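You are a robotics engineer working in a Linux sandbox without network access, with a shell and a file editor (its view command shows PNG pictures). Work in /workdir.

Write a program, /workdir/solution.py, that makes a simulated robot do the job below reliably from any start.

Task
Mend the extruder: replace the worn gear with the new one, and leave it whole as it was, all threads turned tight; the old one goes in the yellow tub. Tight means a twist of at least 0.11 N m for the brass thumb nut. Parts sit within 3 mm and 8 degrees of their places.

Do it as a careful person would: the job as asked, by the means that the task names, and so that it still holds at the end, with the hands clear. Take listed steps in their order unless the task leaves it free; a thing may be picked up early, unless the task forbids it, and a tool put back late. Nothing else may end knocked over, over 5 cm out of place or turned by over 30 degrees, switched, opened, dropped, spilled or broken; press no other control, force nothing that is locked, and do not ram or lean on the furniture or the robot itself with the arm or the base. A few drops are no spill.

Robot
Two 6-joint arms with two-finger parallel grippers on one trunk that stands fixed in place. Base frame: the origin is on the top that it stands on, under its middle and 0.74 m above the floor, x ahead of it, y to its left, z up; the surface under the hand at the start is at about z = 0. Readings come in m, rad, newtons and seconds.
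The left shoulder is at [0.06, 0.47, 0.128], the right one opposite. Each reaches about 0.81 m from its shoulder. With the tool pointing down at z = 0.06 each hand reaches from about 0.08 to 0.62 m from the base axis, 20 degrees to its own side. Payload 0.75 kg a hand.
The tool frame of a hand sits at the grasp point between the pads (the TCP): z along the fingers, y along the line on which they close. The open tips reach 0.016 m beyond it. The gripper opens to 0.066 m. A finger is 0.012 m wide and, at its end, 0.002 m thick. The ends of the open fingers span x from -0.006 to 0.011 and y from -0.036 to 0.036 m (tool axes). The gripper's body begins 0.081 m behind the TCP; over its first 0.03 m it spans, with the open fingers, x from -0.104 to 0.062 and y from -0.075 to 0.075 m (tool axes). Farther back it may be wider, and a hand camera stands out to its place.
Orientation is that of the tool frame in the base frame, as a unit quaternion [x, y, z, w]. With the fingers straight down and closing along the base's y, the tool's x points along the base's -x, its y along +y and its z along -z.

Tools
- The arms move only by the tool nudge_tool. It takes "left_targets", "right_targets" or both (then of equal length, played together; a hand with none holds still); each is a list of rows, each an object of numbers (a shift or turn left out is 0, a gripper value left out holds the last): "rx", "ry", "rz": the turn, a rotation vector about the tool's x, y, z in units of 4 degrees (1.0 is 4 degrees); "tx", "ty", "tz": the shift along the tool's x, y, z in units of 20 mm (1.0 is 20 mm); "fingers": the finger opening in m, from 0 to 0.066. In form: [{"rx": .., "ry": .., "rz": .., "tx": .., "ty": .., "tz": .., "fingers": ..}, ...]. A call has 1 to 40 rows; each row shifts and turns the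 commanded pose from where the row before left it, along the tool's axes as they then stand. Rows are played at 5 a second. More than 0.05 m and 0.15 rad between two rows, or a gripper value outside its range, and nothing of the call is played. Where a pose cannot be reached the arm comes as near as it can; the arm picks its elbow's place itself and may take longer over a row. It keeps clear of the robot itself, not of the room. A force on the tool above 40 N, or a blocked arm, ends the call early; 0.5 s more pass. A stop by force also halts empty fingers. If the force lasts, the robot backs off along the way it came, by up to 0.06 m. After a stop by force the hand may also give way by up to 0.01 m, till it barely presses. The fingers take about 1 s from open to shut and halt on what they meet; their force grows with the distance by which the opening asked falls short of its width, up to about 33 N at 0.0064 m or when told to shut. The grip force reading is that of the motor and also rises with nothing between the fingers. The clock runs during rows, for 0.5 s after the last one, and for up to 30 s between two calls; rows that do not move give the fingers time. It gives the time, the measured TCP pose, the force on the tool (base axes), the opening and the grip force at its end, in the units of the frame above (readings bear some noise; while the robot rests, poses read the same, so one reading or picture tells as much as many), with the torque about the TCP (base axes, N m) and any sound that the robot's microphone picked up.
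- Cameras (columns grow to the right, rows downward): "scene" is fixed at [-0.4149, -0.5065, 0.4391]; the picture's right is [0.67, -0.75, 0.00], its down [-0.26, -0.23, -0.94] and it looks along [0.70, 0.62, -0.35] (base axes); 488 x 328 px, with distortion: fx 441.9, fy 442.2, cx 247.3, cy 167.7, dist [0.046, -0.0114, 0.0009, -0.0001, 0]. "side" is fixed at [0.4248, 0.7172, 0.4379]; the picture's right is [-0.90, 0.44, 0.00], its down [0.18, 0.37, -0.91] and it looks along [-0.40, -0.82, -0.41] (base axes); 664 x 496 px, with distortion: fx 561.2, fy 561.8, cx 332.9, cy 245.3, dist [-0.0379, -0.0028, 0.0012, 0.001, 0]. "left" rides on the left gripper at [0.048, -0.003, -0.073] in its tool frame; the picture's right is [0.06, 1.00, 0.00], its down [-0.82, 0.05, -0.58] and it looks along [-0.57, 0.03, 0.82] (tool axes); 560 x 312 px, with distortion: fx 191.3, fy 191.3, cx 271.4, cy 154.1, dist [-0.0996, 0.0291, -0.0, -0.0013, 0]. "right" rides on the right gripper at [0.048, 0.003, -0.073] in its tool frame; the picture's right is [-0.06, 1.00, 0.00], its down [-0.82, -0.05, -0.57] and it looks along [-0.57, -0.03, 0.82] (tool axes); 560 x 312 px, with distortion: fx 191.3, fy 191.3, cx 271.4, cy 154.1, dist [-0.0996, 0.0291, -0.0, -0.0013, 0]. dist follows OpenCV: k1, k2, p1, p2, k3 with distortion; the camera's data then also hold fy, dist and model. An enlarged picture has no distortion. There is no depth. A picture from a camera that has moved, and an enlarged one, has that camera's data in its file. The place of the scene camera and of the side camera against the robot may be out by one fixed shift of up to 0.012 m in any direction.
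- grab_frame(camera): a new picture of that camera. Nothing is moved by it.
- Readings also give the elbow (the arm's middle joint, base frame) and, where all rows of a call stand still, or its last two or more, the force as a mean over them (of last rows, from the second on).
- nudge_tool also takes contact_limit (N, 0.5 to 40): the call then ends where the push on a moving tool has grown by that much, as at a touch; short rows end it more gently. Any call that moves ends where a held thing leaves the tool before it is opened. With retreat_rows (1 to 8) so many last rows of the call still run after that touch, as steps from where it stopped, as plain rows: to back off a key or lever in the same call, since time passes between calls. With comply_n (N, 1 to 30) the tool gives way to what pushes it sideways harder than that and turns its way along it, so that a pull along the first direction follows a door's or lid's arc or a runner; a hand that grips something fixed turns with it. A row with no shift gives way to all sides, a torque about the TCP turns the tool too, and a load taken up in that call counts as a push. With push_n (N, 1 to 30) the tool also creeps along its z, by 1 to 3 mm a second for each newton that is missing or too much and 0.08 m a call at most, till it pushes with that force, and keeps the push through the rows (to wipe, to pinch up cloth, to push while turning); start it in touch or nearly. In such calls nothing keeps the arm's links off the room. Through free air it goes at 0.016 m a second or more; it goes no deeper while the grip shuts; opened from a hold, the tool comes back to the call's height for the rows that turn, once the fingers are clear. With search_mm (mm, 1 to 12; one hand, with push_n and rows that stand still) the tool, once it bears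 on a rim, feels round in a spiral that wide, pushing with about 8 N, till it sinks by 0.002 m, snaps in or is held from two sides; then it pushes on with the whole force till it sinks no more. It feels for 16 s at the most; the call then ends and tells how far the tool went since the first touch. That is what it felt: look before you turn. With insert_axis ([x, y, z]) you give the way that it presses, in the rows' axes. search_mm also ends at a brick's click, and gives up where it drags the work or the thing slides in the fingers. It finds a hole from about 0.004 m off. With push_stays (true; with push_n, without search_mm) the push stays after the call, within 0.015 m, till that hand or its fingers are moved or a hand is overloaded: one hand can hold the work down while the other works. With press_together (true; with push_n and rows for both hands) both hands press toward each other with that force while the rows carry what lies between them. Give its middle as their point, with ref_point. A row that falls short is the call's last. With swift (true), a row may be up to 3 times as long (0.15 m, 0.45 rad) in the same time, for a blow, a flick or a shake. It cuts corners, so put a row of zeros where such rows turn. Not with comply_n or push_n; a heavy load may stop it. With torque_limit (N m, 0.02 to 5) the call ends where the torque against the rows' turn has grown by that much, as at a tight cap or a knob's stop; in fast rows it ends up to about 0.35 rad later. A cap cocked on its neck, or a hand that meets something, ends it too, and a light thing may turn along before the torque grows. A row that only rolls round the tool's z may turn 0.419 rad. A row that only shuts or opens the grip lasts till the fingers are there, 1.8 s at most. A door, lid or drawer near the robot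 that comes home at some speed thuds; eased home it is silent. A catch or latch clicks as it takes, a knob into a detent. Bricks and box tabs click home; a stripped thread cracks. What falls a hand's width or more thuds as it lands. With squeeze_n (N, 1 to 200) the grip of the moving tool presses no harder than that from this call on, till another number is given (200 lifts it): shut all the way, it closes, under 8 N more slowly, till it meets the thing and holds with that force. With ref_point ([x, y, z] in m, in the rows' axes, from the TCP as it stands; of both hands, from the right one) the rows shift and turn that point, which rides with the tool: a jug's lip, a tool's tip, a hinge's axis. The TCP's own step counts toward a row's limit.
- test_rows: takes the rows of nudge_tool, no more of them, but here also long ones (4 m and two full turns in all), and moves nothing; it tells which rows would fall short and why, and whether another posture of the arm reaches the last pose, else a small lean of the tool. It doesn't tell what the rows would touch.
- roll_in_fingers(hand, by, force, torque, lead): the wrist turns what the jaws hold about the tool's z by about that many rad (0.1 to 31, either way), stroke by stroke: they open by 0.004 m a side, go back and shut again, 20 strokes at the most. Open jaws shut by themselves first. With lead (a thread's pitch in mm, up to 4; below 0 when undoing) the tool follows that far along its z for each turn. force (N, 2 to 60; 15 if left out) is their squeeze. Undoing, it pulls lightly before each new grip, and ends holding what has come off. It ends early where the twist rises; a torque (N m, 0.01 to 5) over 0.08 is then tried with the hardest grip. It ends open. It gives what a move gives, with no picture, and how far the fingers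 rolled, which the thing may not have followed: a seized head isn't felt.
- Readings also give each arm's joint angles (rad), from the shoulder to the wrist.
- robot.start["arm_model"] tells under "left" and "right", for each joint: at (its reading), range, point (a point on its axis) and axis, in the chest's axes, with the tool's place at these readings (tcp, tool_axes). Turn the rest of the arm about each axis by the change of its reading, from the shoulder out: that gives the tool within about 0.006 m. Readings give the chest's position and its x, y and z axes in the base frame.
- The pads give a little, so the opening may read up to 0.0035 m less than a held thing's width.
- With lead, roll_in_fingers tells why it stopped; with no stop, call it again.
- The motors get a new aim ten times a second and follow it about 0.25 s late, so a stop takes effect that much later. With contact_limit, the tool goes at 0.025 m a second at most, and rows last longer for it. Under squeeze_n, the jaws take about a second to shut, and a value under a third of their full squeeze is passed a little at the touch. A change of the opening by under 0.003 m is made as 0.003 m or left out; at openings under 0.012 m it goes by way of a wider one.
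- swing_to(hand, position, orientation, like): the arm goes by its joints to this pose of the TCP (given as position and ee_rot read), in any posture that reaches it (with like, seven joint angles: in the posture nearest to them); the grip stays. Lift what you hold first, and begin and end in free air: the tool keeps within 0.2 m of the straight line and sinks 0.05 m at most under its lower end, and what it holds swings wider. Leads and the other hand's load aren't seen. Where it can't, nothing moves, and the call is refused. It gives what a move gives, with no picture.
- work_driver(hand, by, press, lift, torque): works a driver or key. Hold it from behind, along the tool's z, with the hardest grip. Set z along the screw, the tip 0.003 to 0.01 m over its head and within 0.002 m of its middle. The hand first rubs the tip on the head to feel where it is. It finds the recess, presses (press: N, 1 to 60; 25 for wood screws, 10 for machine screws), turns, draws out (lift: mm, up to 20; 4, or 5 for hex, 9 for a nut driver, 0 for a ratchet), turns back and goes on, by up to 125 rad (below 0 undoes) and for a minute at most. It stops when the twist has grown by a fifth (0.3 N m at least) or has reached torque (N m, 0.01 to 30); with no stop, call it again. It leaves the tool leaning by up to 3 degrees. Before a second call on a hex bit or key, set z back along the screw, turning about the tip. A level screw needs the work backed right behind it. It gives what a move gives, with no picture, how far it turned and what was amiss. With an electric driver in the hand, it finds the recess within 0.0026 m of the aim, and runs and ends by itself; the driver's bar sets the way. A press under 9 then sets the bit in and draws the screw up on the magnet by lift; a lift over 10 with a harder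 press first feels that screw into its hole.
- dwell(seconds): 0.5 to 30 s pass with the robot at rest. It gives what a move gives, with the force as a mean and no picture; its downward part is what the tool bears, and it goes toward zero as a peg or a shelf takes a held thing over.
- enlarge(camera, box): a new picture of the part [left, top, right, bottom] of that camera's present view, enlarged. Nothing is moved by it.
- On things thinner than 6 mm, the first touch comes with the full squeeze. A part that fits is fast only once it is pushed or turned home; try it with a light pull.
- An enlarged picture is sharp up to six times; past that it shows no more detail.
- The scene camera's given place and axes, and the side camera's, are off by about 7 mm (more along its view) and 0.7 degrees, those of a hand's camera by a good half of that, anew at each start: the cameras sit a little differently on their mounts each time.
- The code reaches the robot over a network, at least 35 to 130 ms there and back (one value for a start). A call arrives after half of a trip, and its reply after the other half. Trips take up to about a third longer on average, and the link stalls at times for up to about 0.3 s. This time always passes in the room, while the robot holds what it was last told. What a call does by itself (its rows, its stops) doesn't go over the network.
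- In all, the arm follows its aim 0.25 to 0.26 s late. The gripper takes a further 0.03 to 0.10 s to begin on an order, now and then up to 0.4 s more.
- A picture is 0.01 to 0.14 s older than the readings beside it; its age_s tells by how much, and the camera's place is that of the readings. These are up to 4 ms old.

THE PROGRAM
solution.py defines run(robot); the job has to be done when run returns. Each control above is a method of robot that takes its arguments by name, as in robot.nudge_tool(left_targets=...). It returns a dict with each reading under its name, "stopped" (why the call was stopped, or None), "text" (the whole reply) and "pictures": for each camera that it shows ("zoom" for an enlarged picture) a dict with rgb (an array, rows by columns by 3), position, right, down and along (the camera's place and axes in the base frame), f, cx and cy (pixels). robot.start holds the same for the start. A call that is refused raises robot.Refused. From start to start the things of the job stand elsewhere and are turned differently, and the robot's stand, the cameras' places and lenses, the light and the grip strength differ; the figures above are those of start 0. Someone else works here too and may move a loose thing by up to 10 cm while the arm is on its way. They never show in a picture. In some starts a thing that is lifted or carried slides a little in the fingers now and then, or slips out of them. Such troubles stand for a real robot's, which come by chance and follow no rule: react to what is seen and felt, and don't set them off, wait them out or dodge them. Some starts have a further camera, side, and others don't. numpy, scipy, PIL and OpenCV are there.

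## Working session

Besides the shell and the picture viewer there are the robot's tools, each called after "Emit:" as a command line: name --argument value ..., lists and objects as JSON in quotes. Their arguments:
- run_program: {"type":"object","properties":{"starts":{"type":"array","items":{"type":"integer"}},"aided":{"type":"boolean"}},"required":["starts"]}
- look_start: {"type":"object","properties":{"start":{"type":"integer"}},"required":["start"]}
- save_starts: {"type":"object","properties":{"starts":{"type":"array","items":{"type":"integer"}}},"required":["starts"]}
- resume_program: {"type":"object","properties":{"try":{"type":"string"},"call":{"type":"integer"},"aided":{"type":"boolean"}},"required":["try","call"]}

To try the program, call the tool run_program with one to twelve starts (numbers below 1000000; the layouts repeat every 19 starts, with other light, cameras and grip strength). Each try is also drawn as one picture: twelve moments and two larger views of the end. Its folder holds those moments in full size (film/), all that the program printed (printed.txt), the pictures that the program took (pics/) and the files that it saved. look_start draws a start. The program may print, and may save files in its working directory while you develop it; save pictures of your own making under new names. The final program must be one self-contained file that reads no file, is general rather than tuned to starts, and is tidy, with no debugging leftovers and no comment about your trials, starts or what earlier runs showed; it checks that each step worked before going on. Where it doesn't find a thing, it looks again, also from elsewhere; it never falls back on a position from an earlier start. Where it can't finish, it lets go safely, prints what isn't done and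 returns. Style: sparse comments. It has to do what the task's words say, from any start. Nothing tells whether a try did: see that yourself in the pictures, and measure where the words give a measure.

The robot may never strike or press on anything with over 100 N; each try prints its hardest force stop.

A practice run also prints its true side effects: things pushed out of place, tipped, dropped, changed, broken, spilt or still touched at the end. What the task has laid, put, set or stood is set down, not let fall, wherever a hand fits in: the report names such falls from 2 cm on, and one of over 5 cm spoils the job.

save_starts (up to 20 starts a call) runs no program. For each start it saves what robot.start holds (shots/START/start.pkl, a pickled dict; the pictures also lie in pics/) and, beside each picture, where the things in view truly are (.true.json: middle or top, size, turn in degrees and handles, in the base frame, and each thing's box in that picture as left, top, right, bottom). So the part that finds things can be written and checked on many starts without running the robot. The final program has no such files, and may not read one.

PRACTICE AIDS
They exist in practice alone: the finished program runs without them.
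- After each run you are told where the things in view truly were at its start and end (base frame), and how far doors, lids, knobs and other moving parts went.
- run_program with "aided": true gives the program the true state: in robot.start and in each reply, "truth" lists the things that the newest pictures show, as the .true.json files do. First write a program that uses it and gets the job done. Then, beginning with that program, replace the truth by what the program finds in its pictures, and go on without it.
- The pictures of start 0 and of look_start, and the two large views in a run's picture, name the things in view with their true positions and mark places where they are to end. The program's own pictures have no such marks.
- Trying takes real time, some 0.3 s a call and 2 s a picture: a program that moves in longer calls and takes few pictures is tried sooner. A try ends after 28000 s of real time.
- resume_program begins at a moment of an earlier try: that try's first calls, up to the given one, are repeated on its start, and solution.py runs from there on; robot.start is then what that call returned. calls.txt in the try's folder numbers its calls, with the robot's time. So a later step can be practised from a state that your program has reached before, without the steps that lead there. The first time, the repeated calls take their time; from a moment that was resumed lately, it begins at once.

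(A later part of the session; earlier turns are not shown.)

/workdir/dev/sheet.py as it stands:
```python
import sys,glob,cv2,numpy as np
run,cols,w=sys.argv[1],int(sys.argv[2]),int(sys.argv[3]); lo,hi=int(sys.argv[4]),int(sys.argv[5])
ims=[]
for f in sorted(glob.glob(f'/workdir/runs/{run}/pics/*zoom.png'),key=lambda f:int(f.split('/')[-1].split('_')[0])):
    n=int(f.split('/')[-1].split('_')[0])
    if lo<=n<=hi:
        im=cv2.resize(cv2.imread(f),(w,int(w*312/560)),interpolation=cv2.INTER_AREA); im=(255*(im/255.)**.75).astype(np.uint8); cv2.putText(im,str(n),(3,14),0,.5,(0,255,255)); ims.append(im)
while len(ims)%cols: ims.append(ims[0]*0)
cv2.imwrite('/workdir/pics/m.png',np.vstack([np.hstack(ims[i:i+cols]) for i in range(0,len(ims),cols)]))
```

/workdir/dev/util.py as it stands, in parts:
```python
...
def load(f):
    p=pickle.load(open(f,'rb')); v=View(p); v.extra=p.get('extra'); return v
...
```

```bash
cd /workdir && cat src/*.py > solution.py && cmp solution.py dev/clean_039.py && cmp solution.py runs/042_start147/solution.py && echo "restored = last version run"; python3 - <<'E'
import json,glob,os,numpy as np
for d in sorted(glob.glob('runs/039_*')+glob.glob('runs/042_*')):
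    calls=[l.split()[-1] for l in open(d+'/calls.txt')]
    triples=[i+1 for i in range(len(calls)-2) if calls[i:i+3]==['enlarge']*3]
    fs=sorted(glob.glob(d+'/pics/*_zoom.json'),key=lambda f:int(os.path.basename(f).split('_')[0]))
    high=[int(os.path.basename(f).split('_')[0]) for f in fs if json.load(open(f))['position'][2]>0.295]
    print(d[5:],len(calls),'triples',triples,'high views',[h for h in high if h>45])
E
grep -n "#" solution.py | grep -v "# ----" ; grep -n "open(\|pickle\|truth\|print(" solution.py
```

```text
restored = last version run
039_start116 612 triples [] high views [50, 52, 55, 56, 59, 60]
039_start125 587 triples [] high views [50, 53, 55, 56, 59, 60]
039_start126 616 triples [] high views [49, 51, 53, 54, 58, 59, 280, 281]
039_start127 671 triples [] high views [48, 51, 53, 54, 57, 58]
039_start128 718 triples [] high views [51, 53, 55, 56, 60, 61]
039_start129 738 triples [] high views [51, 53, 55, 56, 60, 61, 347, 348]
039_start130 682 triples [] high views [51, 53, 55, 56, 60, 61]
039_start131 672 triples [] high views [50, 53, 55, 56, 59, 60]
039_start132 643 triples [] high views [50, 52, 55, 56, 59, 60]
039_start133 617 triples [] high views [51, 53, 55, 56, 60, 61, 559, 560]
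039_start134 779 triples [392, 401] high views [49, 51, 53, 54, 58, 59, 325, 326, 437, 438, 439, 441, 442, 447, 448, 449, 451, 452]
039_start135 599 triples [] high views [50, 52, 54, 55, 59, 60]
042_start136 654 triples [] high views [50, 52, 54, 56, 59, 60]
042_start137 808 triples [348, 349, 350, 515, 524, 539, 565, 579] high views [51, 53, 55, 56, 60, 61, 394, 395, 396, 397, 398, 400, 401, 466, 467, 471, 472, 476, 477, 482, 483, 506, 507, 511, 512, 516, 517, 526, 527, 531, 532, 536, 537, 542, 543, 566, 567, 568, 570, 571, 576, 577, 578, 580, 581, 591, 592, 593, 595, 596, 617, 618, 620, 622, 623, 627, 628, 632, 633, 634, 636, 637]
042_start138 670 triples [] high views [51, 53, 55, 56, 60, 61]
042_start139 729 triples [] high views [51, 53, 55, 56, 60, 61]
042_start140 685 triples [376, 380, 384] high views [51, 53, 55, 56, 60, 61, 434, 435]
042_start141 711 triples [] high views [48, 50, 52, 53, 57, 58, 297, 298, 321, 322]
042_start142 602 triples [] high views [51, 53, 55, 56, 60, 61]
042_start143 668 triples [508, 509, 510] high views [49, 52, 54, 55, 58, 59, 559, 560, 561, 562, 563, 565, 566]
042_start144 608 triples [] high views [50, 53, 55, 56, 59, 60]
042_start145 638 triples [] high views [48, 50, 52, 53, 57, 58, 280, 281, 457, 458]
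042_start146 614 triples [] high views [48, 50, 53, 54, 57, 58]
042_start147 665 triples [] high views [51, 53, 55, 56, 60, 61]
102:# Colour weights under which the inner side of an edge is the brighter one.
466:# Its base, the clamps, the motor, the studs, and the lever on either side.
846:# Doubts of a guessed pose: across, up (mm), tilt, yaw (degrees).
991:            # A held part hides too much to tell the stand's height and tilt.
1461:        print(f"Stopped: {trouble}. Not done: {'; '.join(words for words, _ in steps)}.")
1465:        print(f"The hand isn't clear: {trouble}.")
```

```bash
cd /workdir && python3 dev/sheet.py 042_start137 6 220 380 545 && cp pics/m.png pics/a.png && python3 dev/sheet.py 042_start137 6 220 546 700 && cp pics/m.png pics/b.png; python3 -c "
import cv2;print(cv2.imread('pics/a.png').shape,cv2.imread('pics/b.png').shape)"
```

```text
(1586, 1320, 3) (1220, 1320, 3)
```

View /workdir/pics/a.png

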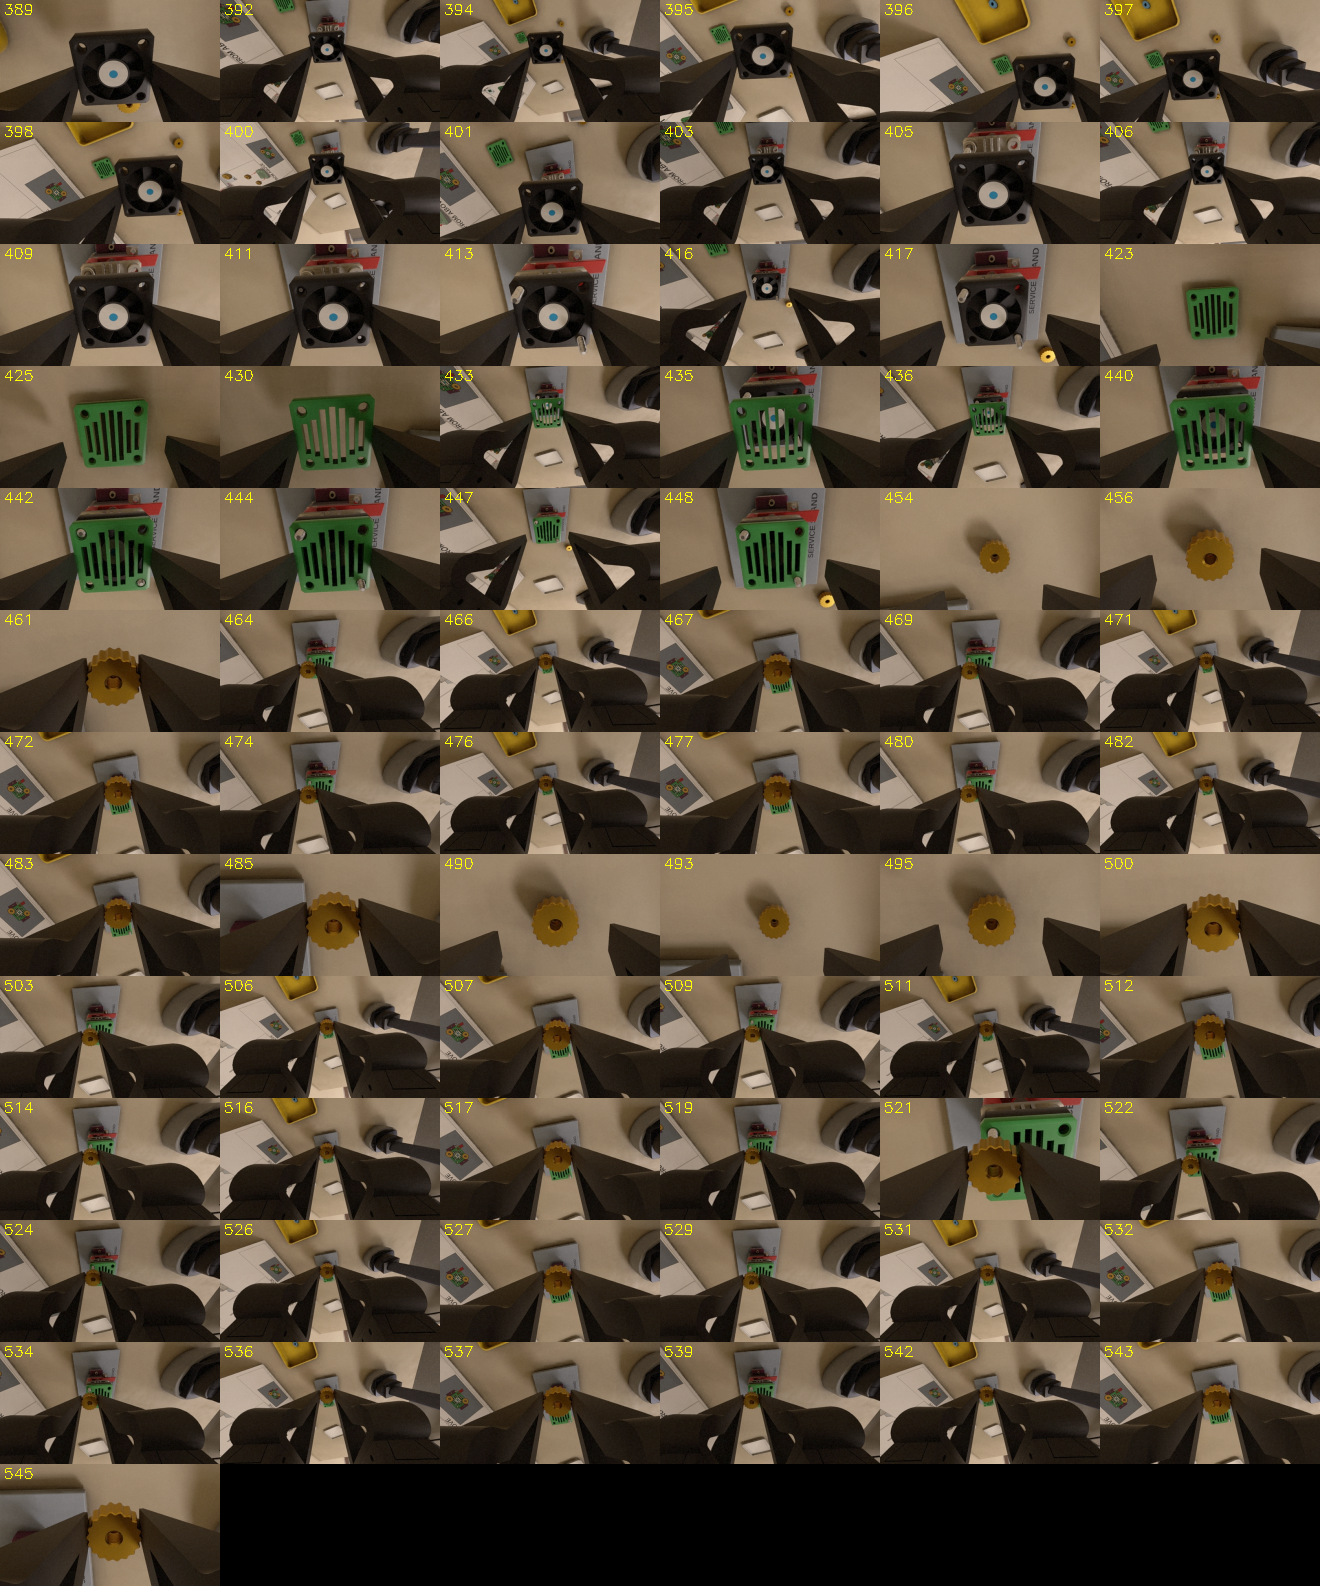

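View /workdir/pics/b.png

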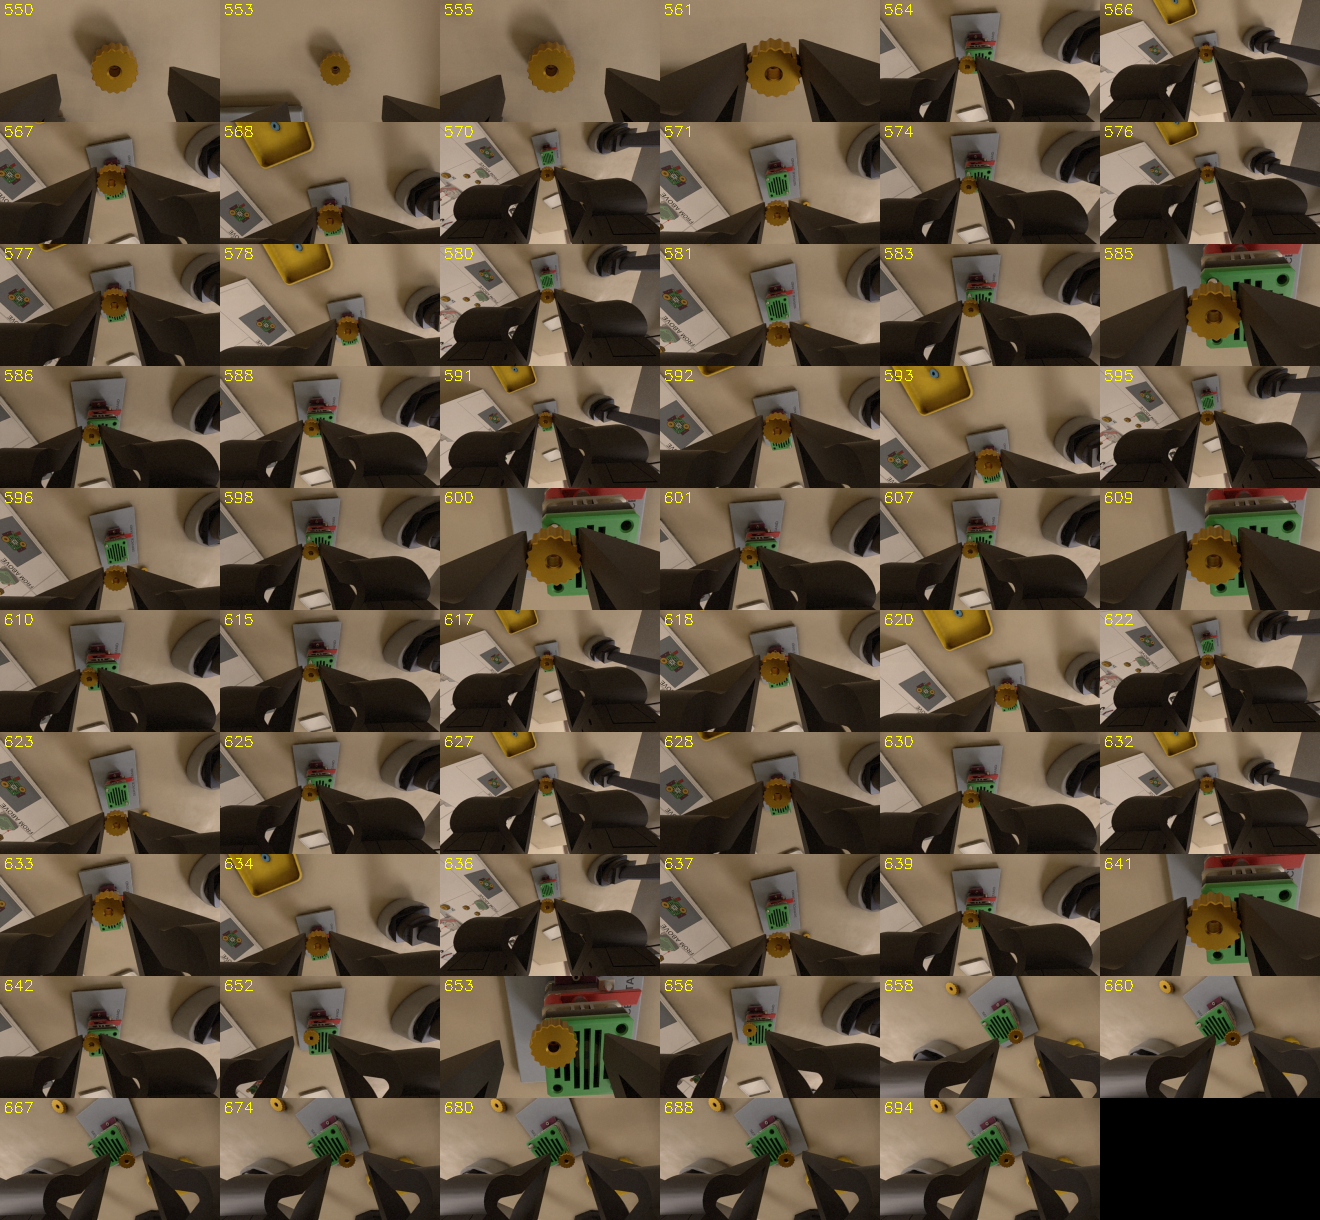

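```bash
cd /workdir && cat src/b_vision.py && sed -n '/def stand_model/,$p' src/c_models.py && dev/mk.sh dev/w1.py && cat dev/rematch.py
```

```text
# ---------------------------------------------------------------- edge fitting

# Colour weights under which the inner side of an edge is the brighter one.
GREEN, BLUE, RED, BRASS = (-1, 1, 0), (-1.5, 0, 1.5), (1.2, -1.2, 0), (0.55, 0, -1)
GOLD = (0.13, 0.9, -1.4)
DARK, LIGHT, EITHER = (-0.25, -0.25, -0.25), (0.25, 0.25, 0.25), (0, 0, 0)
NEAR, FAR, GRAZING = 1, -1, 2


class View:
    """One picture and its lens."""

    def __init__(self, picture):
        self.rgb = picture["rgb"]
        self.smooth = cv2.GaussianBlur(self.rgb.astype(np.float32), (0, 0), 0.7)
        self.f = picture["f"]
        self.centre = np.array([picture["cx"], picture["cy"]])
        self.dist = picture.get("dist")
        axes = np.array([picture["right"], picture["down"], picture["along"]]).T
        self.pose = pose(Rotation.from_matrix(axes).as_matrix(), 1000 * np.array(picture["position"]))

    def project(self, points):
        x = points[..., :2] / np.maximum(points[..., 2:], 1e-3)
        if self.dist is not None:
            k1, k2, p1, p2 = self.dist[:4]
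            a, b = x[..., :1], x[..., 1:]
            r2 = np.minimum(a * a + b * b, 4)
            x = x * (1 + k1 * r2 + k2 * r2 * r2) + np.concatenate(
                [2 * p1 * a * b + p2 * (r2 + 2 * a * a), p1 * (r2 + 2 * b * b) + 2 * p2 * a * b], -1)
        return np.clip(x * self.f + self.centre, -2e4, 2e4)

    def inside(self, pixels, margin=3):
        size = np.array(self.rgb.shape[1::-1])
        return ((pixels >= margin) & (pixels < size - 1 - margin)).all(-1)

    def sample(self, pixels):
        m = pixels.astype(np.float32)
        return cv2.remap(self.smooth, m[..., 0], m[..., 1], cv2.INTER_LINEAR, borderMode=cv2.BORDER_REPLICATE)


def edge(points, outward, tangents, colour, facing=0):
    """Rows of point, tangent, outward direction, colour weights and facing.

    With a facing, a point counts only while its outward side is turned that way to the camera."""
    n = len(points)
    return np.c_[points, np.broadcast_to(tangents, (n, 3)), np.broadcast_to(outward, (n, 3)),
                 np.broadcast_to(colour, (n, 3)), np.full(n, facing)]


def line(a, b, outward, colour, count, facing=0):
    a, b = np.array(a, float), np.array(b, float)
    return edge(a + np.outer((np.arange(count) + 0.5) / count, b - a), outward, unit(b - a), colour, facing)


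def rectangle(centre, half, colour, counts, cut=0.0, facing=0):
    (w, h), sides = half, []
    for s in (1, -1):
        sides.append(line((cut - w, s * h, 0), (w - cut, s * h, 0), (0, s, 0), colour, counts[0], facing))
        sides.append(line((s * w, cut - h, 0), (s * w, h - cut, 0), (s, 0, 0), colour, counts[1], facing))
    return moved(np.vstack(sides), shift(*centre))


def ring(centre, radius, colour, count, facing=0):
    a = (np.arange(count) + 0.5) * 2 * np.pi / count
    out = np.c_[np.cos(a), np.sin(a), 0 * a]
    return edge(np.array(centre) + radius * out, out, np.cross(UP, out), colour, facing)


def block(centre, half, bottom, colour, counts, cut):
    """The outline of a block: its top edges, and its bottom edges where a side shows."""
    return np.vstack([rectangle(centre, half, colour, counts, cut, FAR),
                      rectangle((*centre[:2], bottom), half, colour, counts, cut, NEAR)])


def pillar(centre, radius, heights, colour):
    """The two sides of an upright cylinder's outline."""
    edges = np.vstack([ring((*centre, z), radius, colour, 16, GRAZING) for z in heights])
    edges[:, 3:6] = UP
    return edges


def negative(colour):
    return tuple(-c for c in colour)


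def moved(edges, t):
    out = edges.copy()
    out[:, :3] = apply(t, edges[:, :3])
    out[:, 3:6], out[:, 6:9] = edges[:, 3:6] @ t[:3, :3].T, edges[:, 6:9] @ t[:3, :3].T
    return out


def behind(points, eye, boxes):
    """Which points the boxes hide from the eye."""
    hidden = np.zeros(len(points), bool)
    for t, low, high in boxes:
        p = apply(inv(t), points)
        d = apply(inv(t), eye) - p
        d[np.abs(d) < 1e-9] = 1e-9
        a, b = (np.array(low) - p) / d, (np.array(high) - p) / d
        near, far = np.minimum(a, b).max(1), np.maximum(a, b).min(1)
        hidden |= (far > np.maximum(near, 0.003)) & (near < 1)
    return hidden


def faces(edges, towards):
    turned = (unit(towards[..., :2]) * edges[:, 6:8]).sum(-1)
    return np.where(edges[:, 12] == GRAZING, np.abs(turned) < 0.195, edges[:, 12] * turned >= 0)


def visible(view, t, edges, boxes=(), mask=None):
    points, eye = edges[:, :3], inv(t)[:3, 3]
    seen = apply(t, points)
    pixels = view.project(seen)
    ok = view.inside(pixels) & (seen[:, 2] > 5) & faces(edges, eye - points) & ~behind(points, eye, boxes)
    if mask is not None:
        u, v = pixels[ok].round().astype(int).T
        ok[ok] = mask[v, u] == 0
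    return ok


def contrast(inner, outer, weights):
    step = inner - outer
    return np.where(weights.any(-1), (step * weights).sum(-1), 0.25 * np.abs(step).sum(-1))


def find_edges(view, t, edges, reach):
    """Searches across each edge point; gives the normals, the places found and their weights."""
    points = edges[:, :3]
    pixels = view.project(apply(t, points))
    along = unit(view.project(apply(t, points + 0.1 * edges[:, 3:6])) - pixels)
    normal = along[:, ::-1] * (-1, 1)
    outward = view.project(apply(t, points + 0.1 * edges[:, 6:9])) - pixels
    normal *= np.where((normal * outward).sum(1) < 0, -1, 1)[:, None]
    steps = np.arange(-reach - 2, reach + 2.01, 0.5)
    across = pixels[:, None] + steps[None, :, None] * normal[:, None]
    colours = sum(view.sample(across + a * along[:, None]) for a in (-1.5, 0, 1.5)) / 3
    colours /= colours.max(2).mean(1)[:, None, None] + 20
    drop, steps = contrast(colours[:, :-4], colours[:, 4:], edges[:, None, 9:12]), steps[2:-2]
    peaks = np.where((drop[:, 1:-1] >= drop[:, :-2]) & (drop[:, 1:-1] >= drop[:, 2:]), drop[:, 1:-1], 0)
    i = 1 + (peaks * np.exp(-0.5 * (steps[1:-1] / reach) ** 2)).argmax(1)
    rows = np.arange(len(i))
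    a, b, c = drop[rows, i - 1], drop[rows, i], drop[rows, i + 1]
    offset = steps[i] + 0.5 * np.clip(0.5 * (a - c) / np.minimum(a - 2 * b + c, -1e-6), -1, 1)
    strength = peaks[rows, i - 1]
    return normal, pixels + normal * offset[:, None], np.clip(strength / 0.12, 0, 1) * (strength > 0.03)


def pixel_jacobian(view, t, points, normal):
    base = view.project(apply(t, points))
    slope = np.stack([((view.project(apply(t, points + 0.01 * e)) - base) * normal).sum(1) / 0.01
                      for e in np.eye(3)], 1)
    return base, np.c_[slope, np.cross(points, slope)]


class Fit:
    """Fits a model's pose in the camera to (view, edges, mask) sets that share that camera.

    The prior gives the spread of the guess, in mm and degrees about the model's origin;
    rough is how far a knurled outline departs from the model's."""

    def __init__(self, sets, guess, reaches, prior, boxes=(), rough=0.0, start=None):
        t = guess if start is None else start
        slack = rough * sets[0][0].f / guess[2, 3]
        stiffness = np.diag(1 / np.r_[prior[:3], np.radians(prior[3:])] ** 2)
        self.pose, self.share, self.count = guess, 0.0, 0
        for reach in reaches:
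            found = []
            for view, edges, mask in sets:
                edges = edges[visible(view, t, edges, boxes, mask)]
                if len(edges):
                    found.append((view, edges, *find_edges(view, t, edges, reach + round(slack))))
            if not found:
                return
            for step in range(4):
                scale = max(0.7, reach / 2 * 0.7 ** step) + 2 * slack
                matrix = stiffness * scale ** 2
                vector = -matrix @ to_vec(inv(guess) @ t)
                good = []
                for view, edges, normal, target, weight in found:
                    pixels, jacobian = pixel_jacobian(view, t, edges[:, :3], normal)
                    miss = ((target - pixels) * normal).sum(1)
                    w = weight / (1 + (miss / scale) ** 2) ** 2
                    matrix += jacobian.T @ (jacobian * w[:, None])
                    vector += jacobian.T @ (w * miss)
                    good.append((weight > 0) & (np.abs(miss) < 1.5 + slack))
                t = t @ from_vec(np.linalg.solve(matrix, vector))
        good = np.concatenate(good)
        self.pose, self.share, self.count = t, good.mean(), good.sum()


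def grid_of(*axes):
    return np.stack(np.meshgrid(*axes, indexing="ij"), -1).reshape(-1, len(axes))


def spread(half, step):
    return np.arange(-half, half + step / 2, step)


def edge_scores(view, t, edges, shifts, gap, mask):
    """How well the edges lie on the picture under each of the shifts (model axes), from 0 to 1."""
    scores = []
    for some in np.array_split(shifts, len(shifts) // 2000 + 1):
        points = edges[None, :, :3] + some[:, None]
        inner = view.project(apply(t, points - gap * edges[:, 6:9]))
        outer = view.project(apply(t, points + gap * edges[:, 6:9]))
        a, b = view.sample(inner), view.sample(outer)
        score = np.clip(4 * contrast(a, b, edges[:, 9:12]) / ((a.max(2) + b.max(2)) / 2 + 20), -0.4, 1)
        due = faces(edges, inv(t)[:3, 3] - points)
        seen = due & view.inside(inner) & view.inside(outer)
        if mask is not None:
            middle = ((inner + outer) / 2).astype(np.float32)
            seen &= cv2.remap(mask, middle[..., 0], middle[..., 1], cv2.INTER_NEAREST) == 0
        scores.append((score * seen).sum(1) / np.maximum(due.sum(1), 1))
    return np.concatenate(scores)


def search(view, guess, edges, radius, step, yaws, count=1):
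    """The likeliest poses within the radius of the guess, as (score, pose), the best first."""
    edges = edges[::len(edges) // 160 + 1]
    spacing = max(25, np.abs(edges[:, :2]).max())
    shifts = grid_of(spread(radius, step), spread(radius, step), [0])
    t = inv(view.pose) @ guess
    scores = np.array([edge_scores(view, t, moved(edges, turn(yaw)), shifts, 0.75 * step, view.mask) for yaw in yaws])
    best, found = scores.max(0), []
    for _ in range(count):
        i = best.argmax()
        found.append((best[i], guess @ shift(*shifts[i]) @ turn(yaws[scores[:, i].argmax()])))
        best[np.linalg.norm(shifts - shifts[i], axis=1) < spacing] = -1
    return found


def fit_near(view, model, guess, doubt, hiding=()):
    """The share of the model's edges that the picture shows, and the pose near the guess that gives it.

    The doubt is that of the guess: across, up, tilt and yaw. Hiding lists boxes in the room that stand before it."""
    across, up, tilt, yaw = doubt
    boxes = model.boxes + [(inv(guess) @ t, low, high) for t, low, high in hiding]
    outline = model.outline[~behind(model.outline[:, :3], (inv(guess) @ view.pose)[:3, 3], boxes)]
    if len(outline) < 10:
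        return 0.0, guess
    step = np.clip(across / 8, 0.75, model.step)
    yaws = spread(min(yaw, model.period / 2), 4) if model.period and yaw >= 4 else [0]
    t = inv(view.pose) @ search(view, guess, outline, across, step, yaws)[0][1]
    prior = (across, across, up, tilt, tilt, yaw if model.period else 0.01)
    reach = np.clip((step + 0.3 * up + 0.01 * tilt * model.height) * view.f / t[2, 3], 5, 16)
    fit = Fit([(view, model.outline, view.mask)], t, np.round(np.geomspace(reach, 4, 4)), prior, boxes, model.rough)
    fit = Fit([(view, model.edges, view.mask)], t, (4, 3, 3), prior, boxes, model.rough, fit.pose)
    return fit.share * (fit.count > model.least), view.pose @ fit.pose


def match(view, model, guess, doubt, hiding=(), heights=(0,)):
    """The model's pose in the picture, or None; the guess is tried at each of the heights above it."""
    fits = [fit_near(view, model, shift(z=z) @ guess, doubt, hiding) for z in heights]
    share, seen = fits[np.argmax([share - 0.012 * abs(z) for (share, _), z in zip(fits, heights)])]
    return seen if share > 0.65 else None


def is_plain(view, model, t):
    """Whether the middle of the model's top is all of one tone in the picture."""
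    points = apply(inv(view.pose) @ t, grid_of(spread(12, 1), spread(12, 1), [model.height]))
    tones = view.sample(view.project(points)[None]).sum(-1)
    return np.ptp(np.percentile(tones, (5, 95))) < 0.3 * np.median(view.smooth.sum(-1))
def stand_model(mounted):
    """The stand with the motor and these (model, pose) pairs on it."""
    outline, details = [STAND_OUTLINE], [STAND_DETAILS, STUD_DETAILS]
    boxes = [(np.eye(4), (-20.3, -20.3, 10), (20.3, 20.3, 48.3))]
    boxes += [(shift(*s), (-1.1, -1.1, 70), (1.1, 1.1, STUD_TOP)) for s in STUDS]
    plates = [(model, t) for model, t in mounted if model.period]
    for model, t in plates[-1:] + [m for m in mounted if m[0] is NUT]:
        edges = moved(model.edges[::3 if model is NUT else 1], t)
        first = len(model.outline) if model in (FAN, GUARD) else 0
        outline.append(edges[:first])
        details.append(edges[first:])
        boxes.append((t, (-6.7, -6.7, 4.5), (6.7, 6.7, 12)) if model is NUT else
                     (t, (-20.3, -20.3, 70 - t[2, 3]), (20.3, 20.3, model.height - 1.4)))
    if not plates:
        details.append(POST_DETAILS)
    return Model("extruder", 66, 111, 180, 7, joined(*outline), details, boxes, least=60)
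# rematch.py name globs...: re-runs match for saved pictures with the current models
exec(open('/workdir/dev/util.py').read())
name=sys.argv[1]; M={m.name[:4].strip():m for m in (NUT,SINK,FAN,GUARD,WORN,NEW,TUB,DISH)}[name]
_F=Fit.__init__; last={}
def fi(s,*a,**k): _F(s,*a,**k); last['f']=s
Fit.__init__=fi
for g in sys.argv[2:]:
    for f in sorted(glob.glob('/workdir/runs/%s/m*_%s.pkl'%(g,name))):
        m=pickle.load(open(f,'rb')); d=rload(os.path.dirname(f)+'/p'+os.path.basename(f)[1:4]+'.pkl'); last['f']=None
        r=match(d['v'],M,m['guess'],m['doubt'],m['hiding']); F=last['f']
        if F is not None and (F.share<float(os.environ.get('SH',0.9)) or not m['ok']): print(f[14:],m['ok'],r is not None,'%.2f %d'%(F.share,F.count),(d['v'].pose@F.pose)[:3,3]-m['got'][:3,3], 'held' if d.get('load') else '')
```

Emit:
run_program --starts '[137,134,143,141,145]' --aided false

```text
start 137: the program ran to its end; ended at 916 s after 664 calls; force stops 0; side effects: none; picture: runs/044_start137/film.png
truly, at the start (base frame, m): extruder motor middle [0.214, -0.04, 0.053], turned -102.0 degrees; idler lever middle [0.203, -0.053, 0.06], turned -102.0 degrees; aluminium spacer middle [0.202, -0.021, 0.06], turned -102.0 degrees; heat sink middle [0.214, -0.04, 0.076], turned -102.0 degrees; cooling fan middle [0.214, -0.04, 0.087], turned -102.0 degrees; fan guard middle [0.214, -0.04, 0.095], turned -102.0 degrees; new gear middle [0.289, 0.274, 0.012], turned -80.0 degrees; brass thumb nut middle [0.202, -0.021, 0.104], turned -102.0 degrees; brass thumb nut middle [0.226, -0.058, 0.104], turned -102.0 degrees; worn gear middle [0.214, -0.04, 0.06], turned -102.0 degrees; yellow tub top [0.245, -0.247, 0.004], turned -95.0 degrees; yellow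 tub middle [0.245, -0.247, 0.015], turned -95.0 degrees; extruder leaflet middle [0.49, -0.031, 0.133], turned -88.0 degrees; spare part dish middle [0.289, 0.274, 0.006], turned -80.0 degrees; teal t-shirt middle [0.407, -0.552, 0.048], its own corners (two of the hem, then the upper outer ends) [[0.313, -0.56, 0.007], [0.418, -0.533, 0.006], [0.327, -0.681, 0.016], [0.338, -0.493, 0.005]], the middle of its top edge [0.518, -0.585, 0.009], 12% lying open
truly, at the end (base frame, m): extruder motor middle [0.214, -0.04, 0.053], turned -102.0 degrees; idler lever middle [0.203, -0.053, 0.06], turned -102.0 degrees; aluminium spacer middle [0.202, -0.021, 0.06], turned -102.0 degrees; heat sink middle [0.214, -0.04, 0.076], turned -101.0 degrees; cooling fan middle [0.214, -0.039, 0.087], turned -103.0 degrees; fan guard middle [0.214, -0.039, 0.095], turned -103.0 degrees; new gear middle [0.214, -0.04, 0.06], turned -115.0 degrees; brass thumb nut middle [0.202, -0.021, 0.104], turned -179.0 degrees; brass thumb nut middle [0.226, -0.058, 0.104], turned -162.0 degrees; worn gear middle [0.245, -0.242, 0.012], turned -162.0 degrees; yellow tub top [0.246, -0.246, 0.004], turned -95.0 degrees; yellow tub middle [0.246, -0.246, 0.015], turned -95.0 degrees; spare part dish middle [0.289, 0.274, 0.006], turned -80.0 degrees; teal t-shirt middle [0.407, -0.552, 0.048], its own corners (two of the hem, then the upper outer ends) [[0.313, -0.56, 0.007], [0.418, -0.533, 0.006], [0.327, -0.681, 0.016], [0.338, -0.493, 0.005]], the middle of its top edge [0.518, -0.585, 0.009], 12% lying open; wash basket middle [0.415, -0.575, 0.043], turned -90.0 degrees
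77.8 t0.6) d [ 0.59 -0.56 -0.61 -0.69 -0.83 -0.07]
 908 c660   p157 thumb nut ok sh 0.99 n 95 (193.9 -23.8 97.2 y77.8 t0.6) d [-0.01 -0.34 -0.66 -0.    0.04 -0.  ]
 908 c660   -> True
 916 c664 END
                                                                                                                                                                                                                                                                                                                                                                                                                                                                                                                                                                                                                                                                                                                                                                                                                                                                                                                                    
                                                                                                                                                                                                                                                                                                                                                                                                                                                                                                                                                                                                                                                                                                                                                                                                                                                                                                                                                                                                                                                                                                                                                                                                                                                                                                                  TURN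 new g -102 aside 5
TURN heat 0 aside 7
TURN fan 0 aside 7
TURN guard 0 aside 7
TURN thumb -180 aside 7
TURN thumb 165 aside 7
END

start 134: the program ran to its end; ended at 930 s after 712 calls; force stops 0; side effects: none; picture: runs/044_start134/film.png
truly, at the start (base frame, m): extruder motor middle [0.153, -0.081, 0.053], turned -45.0 degrees; idler lever middle [0.159, -0.097, 0.06], turned -45.0 degrees; aluminium spacer middle [0.131, -0.081, 0.06], turned -45.0 degrees; heat sink middle [0.153, -0.081, 0.076], turned -45.0 degrees; cooling fan middle [0.153, -0.081, 0.087], turned -45.0 degrees; fan guard middle [0.153, -0.081, 0.095], turned -45.0 degrees; new gear middle [0.348, 0.275, 0.012], turned -91.0 degrees; brass thumb nut middle [0.131, -0.081, 0.104], turned -45.0 degrees; brass thumb nut middle [0.175, -0.081, 0.104], turned -45.0 degrees; worn gear middle [0.153, -0.081, 0.06], turned -45.0 degrees; yellow tub top [0.313, -0.285, 0.004], turned -99.0 degrees; yellow tub middle [0.313, -0.285, 0.015], turned -99.0 degrees; spare part dish middle [0.348, 0.275, 0.006], turned -91.0 degrees; teal t-shirt middle [0.507, -0.552, 0.048], its own corners (two of the hem, then the upper outer ends) [[0.413, -0.56, 0.007], [0.518, -0.533, 0.006], [0.427, -0.681, 0.016], [0.438, -0.493, 0.005]], the middle of its top edge [0.618, -0.584, 0.009], 12% lying open; extruder leaflet middle [0.585, -0.052, 0.133], turned -93.0 degrees; wash basket middle [0.515, -0.575, 0.043], turned -90.0 degrees
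truly, at the end (base frame, m): extruder motor middle [0.153, -0.081, 0.053], turned -45.0 degrees; idler lever middle [0.159, -0.098, 0.06], turned -45.0 degrees; aluminium spacer middle [0.131, -0.081, 0.06], turned -45.0 degrees; heat sink middle [0.153, -0.081, 0.076], turned -45.0 degrees; cooling fan middle [0.154, -0.081, 0.087], turned -45.0 degrees; fan guard middle [0.153, -0.081, 0.095], turned -45.0 degrees; new gear middle [0.153, -0.081, 0.06], turned -43.0 degrees; brass thumb nut middle [0.131, -0.081, 0.104], turned -58.0 degrees; brass thumb nut middle [0.175, -0.081, 0.104], turned -45.0 degrees; worn gear middle [0.315, -0.282, 0.012], turned -175.0 degrees; yellow tub middle [0.313, -0.285, 0.015], turned -99.0 degrees; spare part dish middle [0.348, 0.275, 0.006], turned -91.0 degrees; teal t-shirt middle [0.507, -0.552, 0.048], its own corners (two of the hem, then the upper outer ends) [[0.413, -0.56, 0.007], [0.518, -0.533, 0.006], [0.427, -0.681, 0.016], [0.438, -0.493, 0.005]], the middle of its top edge [0.618, -0.584, 0.009], 12% lying open
5.3 t0.2) d [ 0.35  0.32  0.23  0.06 -0.14  0.39]
 924 c708   p170 thumb nut ok sh 0.96 n 92 (173.6 -82.7 97.3 y-45.3 t0.2) d [ 0.16 -0.31 -1.01 -0.01  0.03 -0.  ]
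 924 c708   -> True
 930 c712 END
                                                                                                                                                                                                                                                                                                                                                                                                                                                                                                                                                                                                                                                                                                                                                                                                                                                                                                                                    
                                                                                                                                                                                                                                                                                                                                                                                                                                                                                                                                                                                                                                                                                                                                                                                                                                                                                                                                                                                                                                                                                                                                                                                                                                TURN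 new g 93 aside 89
TURN heat 0 aside 57
TURN fan 0 aside 57
TURN guard 0 aside 56
TURN thumb -135 aside 57
TURN thumb -135 aside 57
TROUBLE the thumb nut isn't in its place
DROP thumb p164-165 true found home
END

start 143: the program ran to its end; ended at 854 s after 635 calls; force stops 0; side effects: none; picture: runs/044_start143/film.png
truly, at the start (base frame, m): extruder motor middle [0.206, 0.101, 0.053], turned -94.0 degrees; idler lever middle [0.198, 0.086, 0.06], turned -94.0 degrees; aluminium spacer middle [0.192, 0.118, 0.06], turned -94.0 degrees; heat sink middle [0.207, 0.101, 0.076], turned -94.0 degrees; cooling fan middle [0.207, 0.101, 0.087], turned -94.0 degrees; fan guard middle [0.207, 0.101, 0.095], turned -94.0 degrees; new gear middle [0.333, 0.263, 0.012], turned -105.0 degrees; brass thumb nut middle [0.192, 0.118, 0.104], turned -94.0 degrees; brass thumb nut middle [0.221, 0.085, 0.104], turned -94.0 degrees; worn gear middle [0.207, 0.101, 0.06], turned -94.0 degrees; yellow tub top [0.256, -0.229, 0.004], turned -51.0 degrees; teal t-shirt middle [0.407, -0.552, 0.048], its own corners (two of the hem, then the upper outer ends) [[0.313, -0.561, 0.007], [0.417, -0.534, 0.006], [0.326, -0.682, 0.016], [0.338, -0.493, 0.005]], the middle of its top edge [0.517, -0.585, 0.009], 12% lying open; wash basket middle [0.415, -0.575, 0.043], turned -90.0 degrees; spare part dish middle [0.333, 0.263, 0.006], turned -105.0 degrees; yellow tub middle [0.256, -0.229, 0.015], turned -51.0 degrees; extruder leaflet middle [0.509, -0.059, 0.133], turned -96.0 degrees
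truly, at the end (base frame, m): extruder motor middle [0.207, 0.101, 0.053], turned -94.0 degrees; idler lever middle [0.198, 0.086, 0.06], turned -94.0 degrees; aluminium spacer middle [0.192, 0.118, 0.06], turned -94.0 degrees; heat sink middle [0.207, 0.101, 0.076], turned -94.0 degrees; cooling fan middle [0.207, 0.101, 0.087], turned -94.0 degrees; fan guard middle [0.207, 0.101, 0.095], turned -94.0 degrees; new gear middle [0.207, 0.101, 0.06], turned -136.0 degrees; brass thumb nut middle [0.192, 0.118, 0.104], turned 177.0 degrees; brass thumb nut middle [0.221, 0.085, 0.104], turned 180.0 degrees; worn gear middle [0.26, -0.226, 0.012], turned -159.0 degrees; yellow tub top [0.256, -0.228, 0.004], turned -51.0 degrees; yellow tub middle [0.256, -0.228, 0.015], turned -51.0 degrees; spare part dish middle [0.333, 0.263, 0.006], turned -105.0 degrees; teal t-shirt middle [0.407, -0.552, 0.048], its own corners (two of the hem, then the upper outer ends) [[0.313, -0.561, 0.007], [0.417, -0.534, 0.006], [0.326, -0.682, 0.016], [0.338, -0.493, 0.005]], the middle of its top edge [0.517, -0.585, 0.009], 12% lying open; wash basket middle [0.415, -0.575, 0.043], turned -90.0 degrees
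86.7 t0.6) d [-1.7   0.33  0.76  0.04  0.9  -0.5 ]
 849 c632   p143 thumb nut ok sh 0.93 n 89 (196.9 121.5 98.0 y86.8 t0.5) d [ 0.01  0.06 -0.31  0.03 -0.01  0.  ]
 849 c632   -> True
 854 c635 END
                                                                                                                                                                                                                                                                                                                                                                                                                                                                                                                                                                                                                                                                                                                                                                                                                                                                                                                                    
                                                                                                                                                                                                                                                                                                                                                                                                                                                                                                                                                                                                                                                                                                                                                                                                                                                                                                                                                                                                                                                                                                                                                                                                                                                                                                         TURN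 new g -132 aside 7
TURN heat 0 aside -26
TURN fan 0 aside -26
TURN guard 0 aside -26
TURN thumb 135 aside -26
TURN thumb 135 aside -26
END

start 141: the program ran to its end; ended at 934 s after 688 calls; force stops 0; side effects: none; picture: runs/044_start141/film.png
truly, at the start (base frame, m): extruder motor middle [0.142, -0.092, 0.053], turned -136.0 degrees; idler lever middle [0.125, -0.097, 0.06], turned -136.0 degrees; aluminium spacer middle [0.142, -0.07, 0.06], turned -136.0 degrees; heat sink middle [0.142, -0.092, 0.076], turned -136.0 degrees; cooling fan middle [0.142, -0.092, 0.087], turned -136.0 degrees; fan guard middle [0.142, -0.092, 0.095], turned -136.0 degrees; new gear middle [0.123, 0.233, 0.012], turned -98.0 degrees; brass thumb nut middle [0.142, -0.07, 0.104], turned -136.0 degrees; brass thumb nut middle [0.141, -0.114, 0.104], turned -136.0 degrees; teal t-shirt middle [0.307, -0.602, 0.048], its own corners (two of the hem, then the upper outer ends) [[0.213, -0.611, 0.007], [0.318, -0.583, 0.006], [0.227, -0.732, 0.016], [0.238, -0.543, 0.005]], the middle of its top edge [0.418, -0.635, 0.009], 12% lying open; wash basket middle [0.315, -0.625, 0.043], turned -90.0 degrees; yellow tub middle [0.14, -0.29, 0.015], turned -68.0 degrees; extruder leaflet middle [0.391, -0.142, 0.133], turned -100.0 degrees
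truly, at the end (base frame, m): extruder motor middle [0.141, -0.092, 0.053], turned -135.0 degrees; idler lever middle [0.125, -0.098, 0.06], turned -136.0 degrees; aluminium spacer middle [0.142, -0.07, 0.06], turned -136.0 degrees; heat sink middle [0.141, -0.092, 0.076], turned -135.0 degrees; cooling fan middle [0.141, -0.093, 0.087], turned -136.0 degrees; fan guard middle [0.141, -0.092, 0.095], turned -136.0 degrees; new gear middle [0.141, -0.092, 0.06], turned -72.0 degrees; brass thumb nut middle [0.141, -0.07, 0.104], turned 135.0 degrees; brass thumb nut middle [0.141, -0.114, 0.104], turned -148.0 degrees; yellow tub middle [0.14, -0.289, 0.015], turned -68.0 degrees; spare part dish middle [0.123, 0.233, 0.006], turned -98.0 degrees; teal t-shirt middle [0.307, -0.602, 0.048], its own corners (two of the hem, then the upper outer ends) [[0.213, -0.611, 0.007], [0.318, -0.583, 0.006], [0.227, -0.732, 0.016], [0.238, -0.543, 0.005]], the middle of its top edge [0.418, -0.635, 0.009], 12% lying open; extruder leaflet middle [0.391, -0.142, 0.133], turned -100.0 degrees; wash basket middle [0.315, -0.625, 0.043], turned -90.0 degrees
44.2 t0.1) d [ 0.45  0.04  0.47 -0.11 -0.29  0.39]
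 926 c684   p149 thumb nut ok sh 0.94 n 90 (142.2 -70.3 97.2 y44.2 t0.1) d [ 0.33 -0.31 -0.84  0.02 -0.04 -0.  ]
 926 c684   -> True
 934 c688 END
                                                                                                                                                                                                                                                                                                                                                                                                                                                                                                                                                                                                                                                                                                                                                                                                                                                                                                                                    
                                                                                                                                                                                                                                                                                                                                                                                                                                                                                                                                                                                                                                                                                                                                                                                                                                                                                                                                                                                                                                                                                                                                                                                                                 TROUBLE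 the new gear can't be picked up
DROP new g p67-68 true found [185. 249. 10.] t0
TURN new g -27 aside 0
TURN heat 0 aside -33
TURN fan 0 aside -33
TURN guard 0 aside -33
TURN thumb -135 aside -33
TURN thumb 135 aside -33
END

start 145: the program ran to its end; ended at 903 s after 712 calls; force stops 0; side effects: none; picture: runs/044_start145/film.png
truly, at the start (base frame, m): extruder motor middle [0.139, -0.086, 0.053], turned -84.0 degrees; idler lever middle [0.133, -0.102, 0.06], turned -84.0 degrees; aluminium spacer middle [0.122, -0.072, 0.06], turned -84.0 degrees; heat sink middle [0.139, -0.086, 0.076], turned -84.0 degrees; cooling fan middle [0.139, -0.086, 0.087], turned -84.0 degrees; fan guard middle [0.139, -0.086, 0.095], turned -84.0 degrees; new gear middle [0.223, 0.251, 0.012], turned -110.0 degrees; brass thumb nut middle [0.122, -0.072, 0.104], turned -84.0 degrees; brass thumb nut middle [0.156, -0.1, 0.104], turned -84.0 degrees; yellow tub top [0.253, -0.291, 0.004], turned -97.0 degrees; teal t-shirt middle [0.407, -0.552, 0.048], its own corners (two of the hem, then the upper outer ends) [[0.313, -0.561, 0.007], [0.417, -0.534, 0.006], [0.326, -0.682, 0.016], [0.338, -0.493, 0.005]], the middle of its top edge [0.517, -0.585, 0.009], 12% lying open; wash basket middle [0.415, -0.575, 0.043], turned -90.0 degrees; yellow tub middle [0.253, -0.291, 0.015], turned -97.0 degrees; spare part dish middle [0.223, 0.251, 0.006], turned -110.0 degrees
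truly, at the end (base frame, m): extruder motor middle [0.139, -0.086, 0.053], turned -84.0 degrees; idler lever middle [0.133, -0.102, 0.06], turned -84.0 degrees; aluminium spacer middle [0.122, -0.072, 0.06], turned -84.0 degrees; heat sink middle [0.139, -0.086, 0.076], turned -84.0 degrees; cooling fan middle [0.139, -0.086, 0.087], turned -85.0 degrees; fan guard middle [0.139, -0.086, 0.095], turned -85.0 degrees; new gear middle [0.139, -0.086, 0.06], turned -82.0 degrees; brass thumb nut middle [0.122, -0.072, 0.104], turned -154.0 degrees; brass thumb nut middle [0.156, -0.1, 0.104], turned -140.0 degrees; worn gear middle [0.255, -0.288, 0.012], turned -171.0 degrees; yellow tub top [0.253, -0.29, 0.004], turned -97.0 degrees; yellow tub middle [0.253, -0.29, 0.015], turned -97.0 degrees; spare part dish middle [0.223, 0.251, 0.006], turned -110.0 degrees; teal t-shirt middle [0.407, -0.552, 0.048], its own corners (two of the hem, then the upper outer ends) [[0.313, -0.561, 0.007], [0.417, -0.534, 0.006], [0.326, -0.682, 0.016], [0.338, -0.493, 0.005]], the middle of its top edge [0.517, -0.585, 0.009], 12% lying open; wash basket middle [0.415, -0.575, 0.043], turned -90.0 degrees
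4.1 t0.3) d [ 0.15  1.01 -0.16  0.55  0.29  0.02]
 895 c708   p188 thumb nut ok sh 0.99 n 95 (171.1 -98.0 97.6 y-84.1 t0.2) d [-0.08  0.08 -0.34  0.01 -0.03 -0.  ]
 895 c708   -> True
 902 c712 END
                                                                                                                                                                                                                                                                                                                                                                                                                                                                                                                                                                                                                                                                                                                                                                                                                                                                                                                                    
                                                                                                                                                                                                                                                                                                                                                                                                                                                                                                                                                                                                                                                                                                                                                                                                                                                                                                                                                                                                                                                                                                                                                                                                                     TURN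 new g 93 aside 51
TURN heat 0 aside 18
TURN fan 0 aside 19
TURN guard 0 aside 19
TURN thumb 180 aside 19
TROUBLE the thumb nut can't be picked up
DROP thumb p168-169 true found [ 50. 109. 6.] t0
TURN thumb 165 aside 19
END
```

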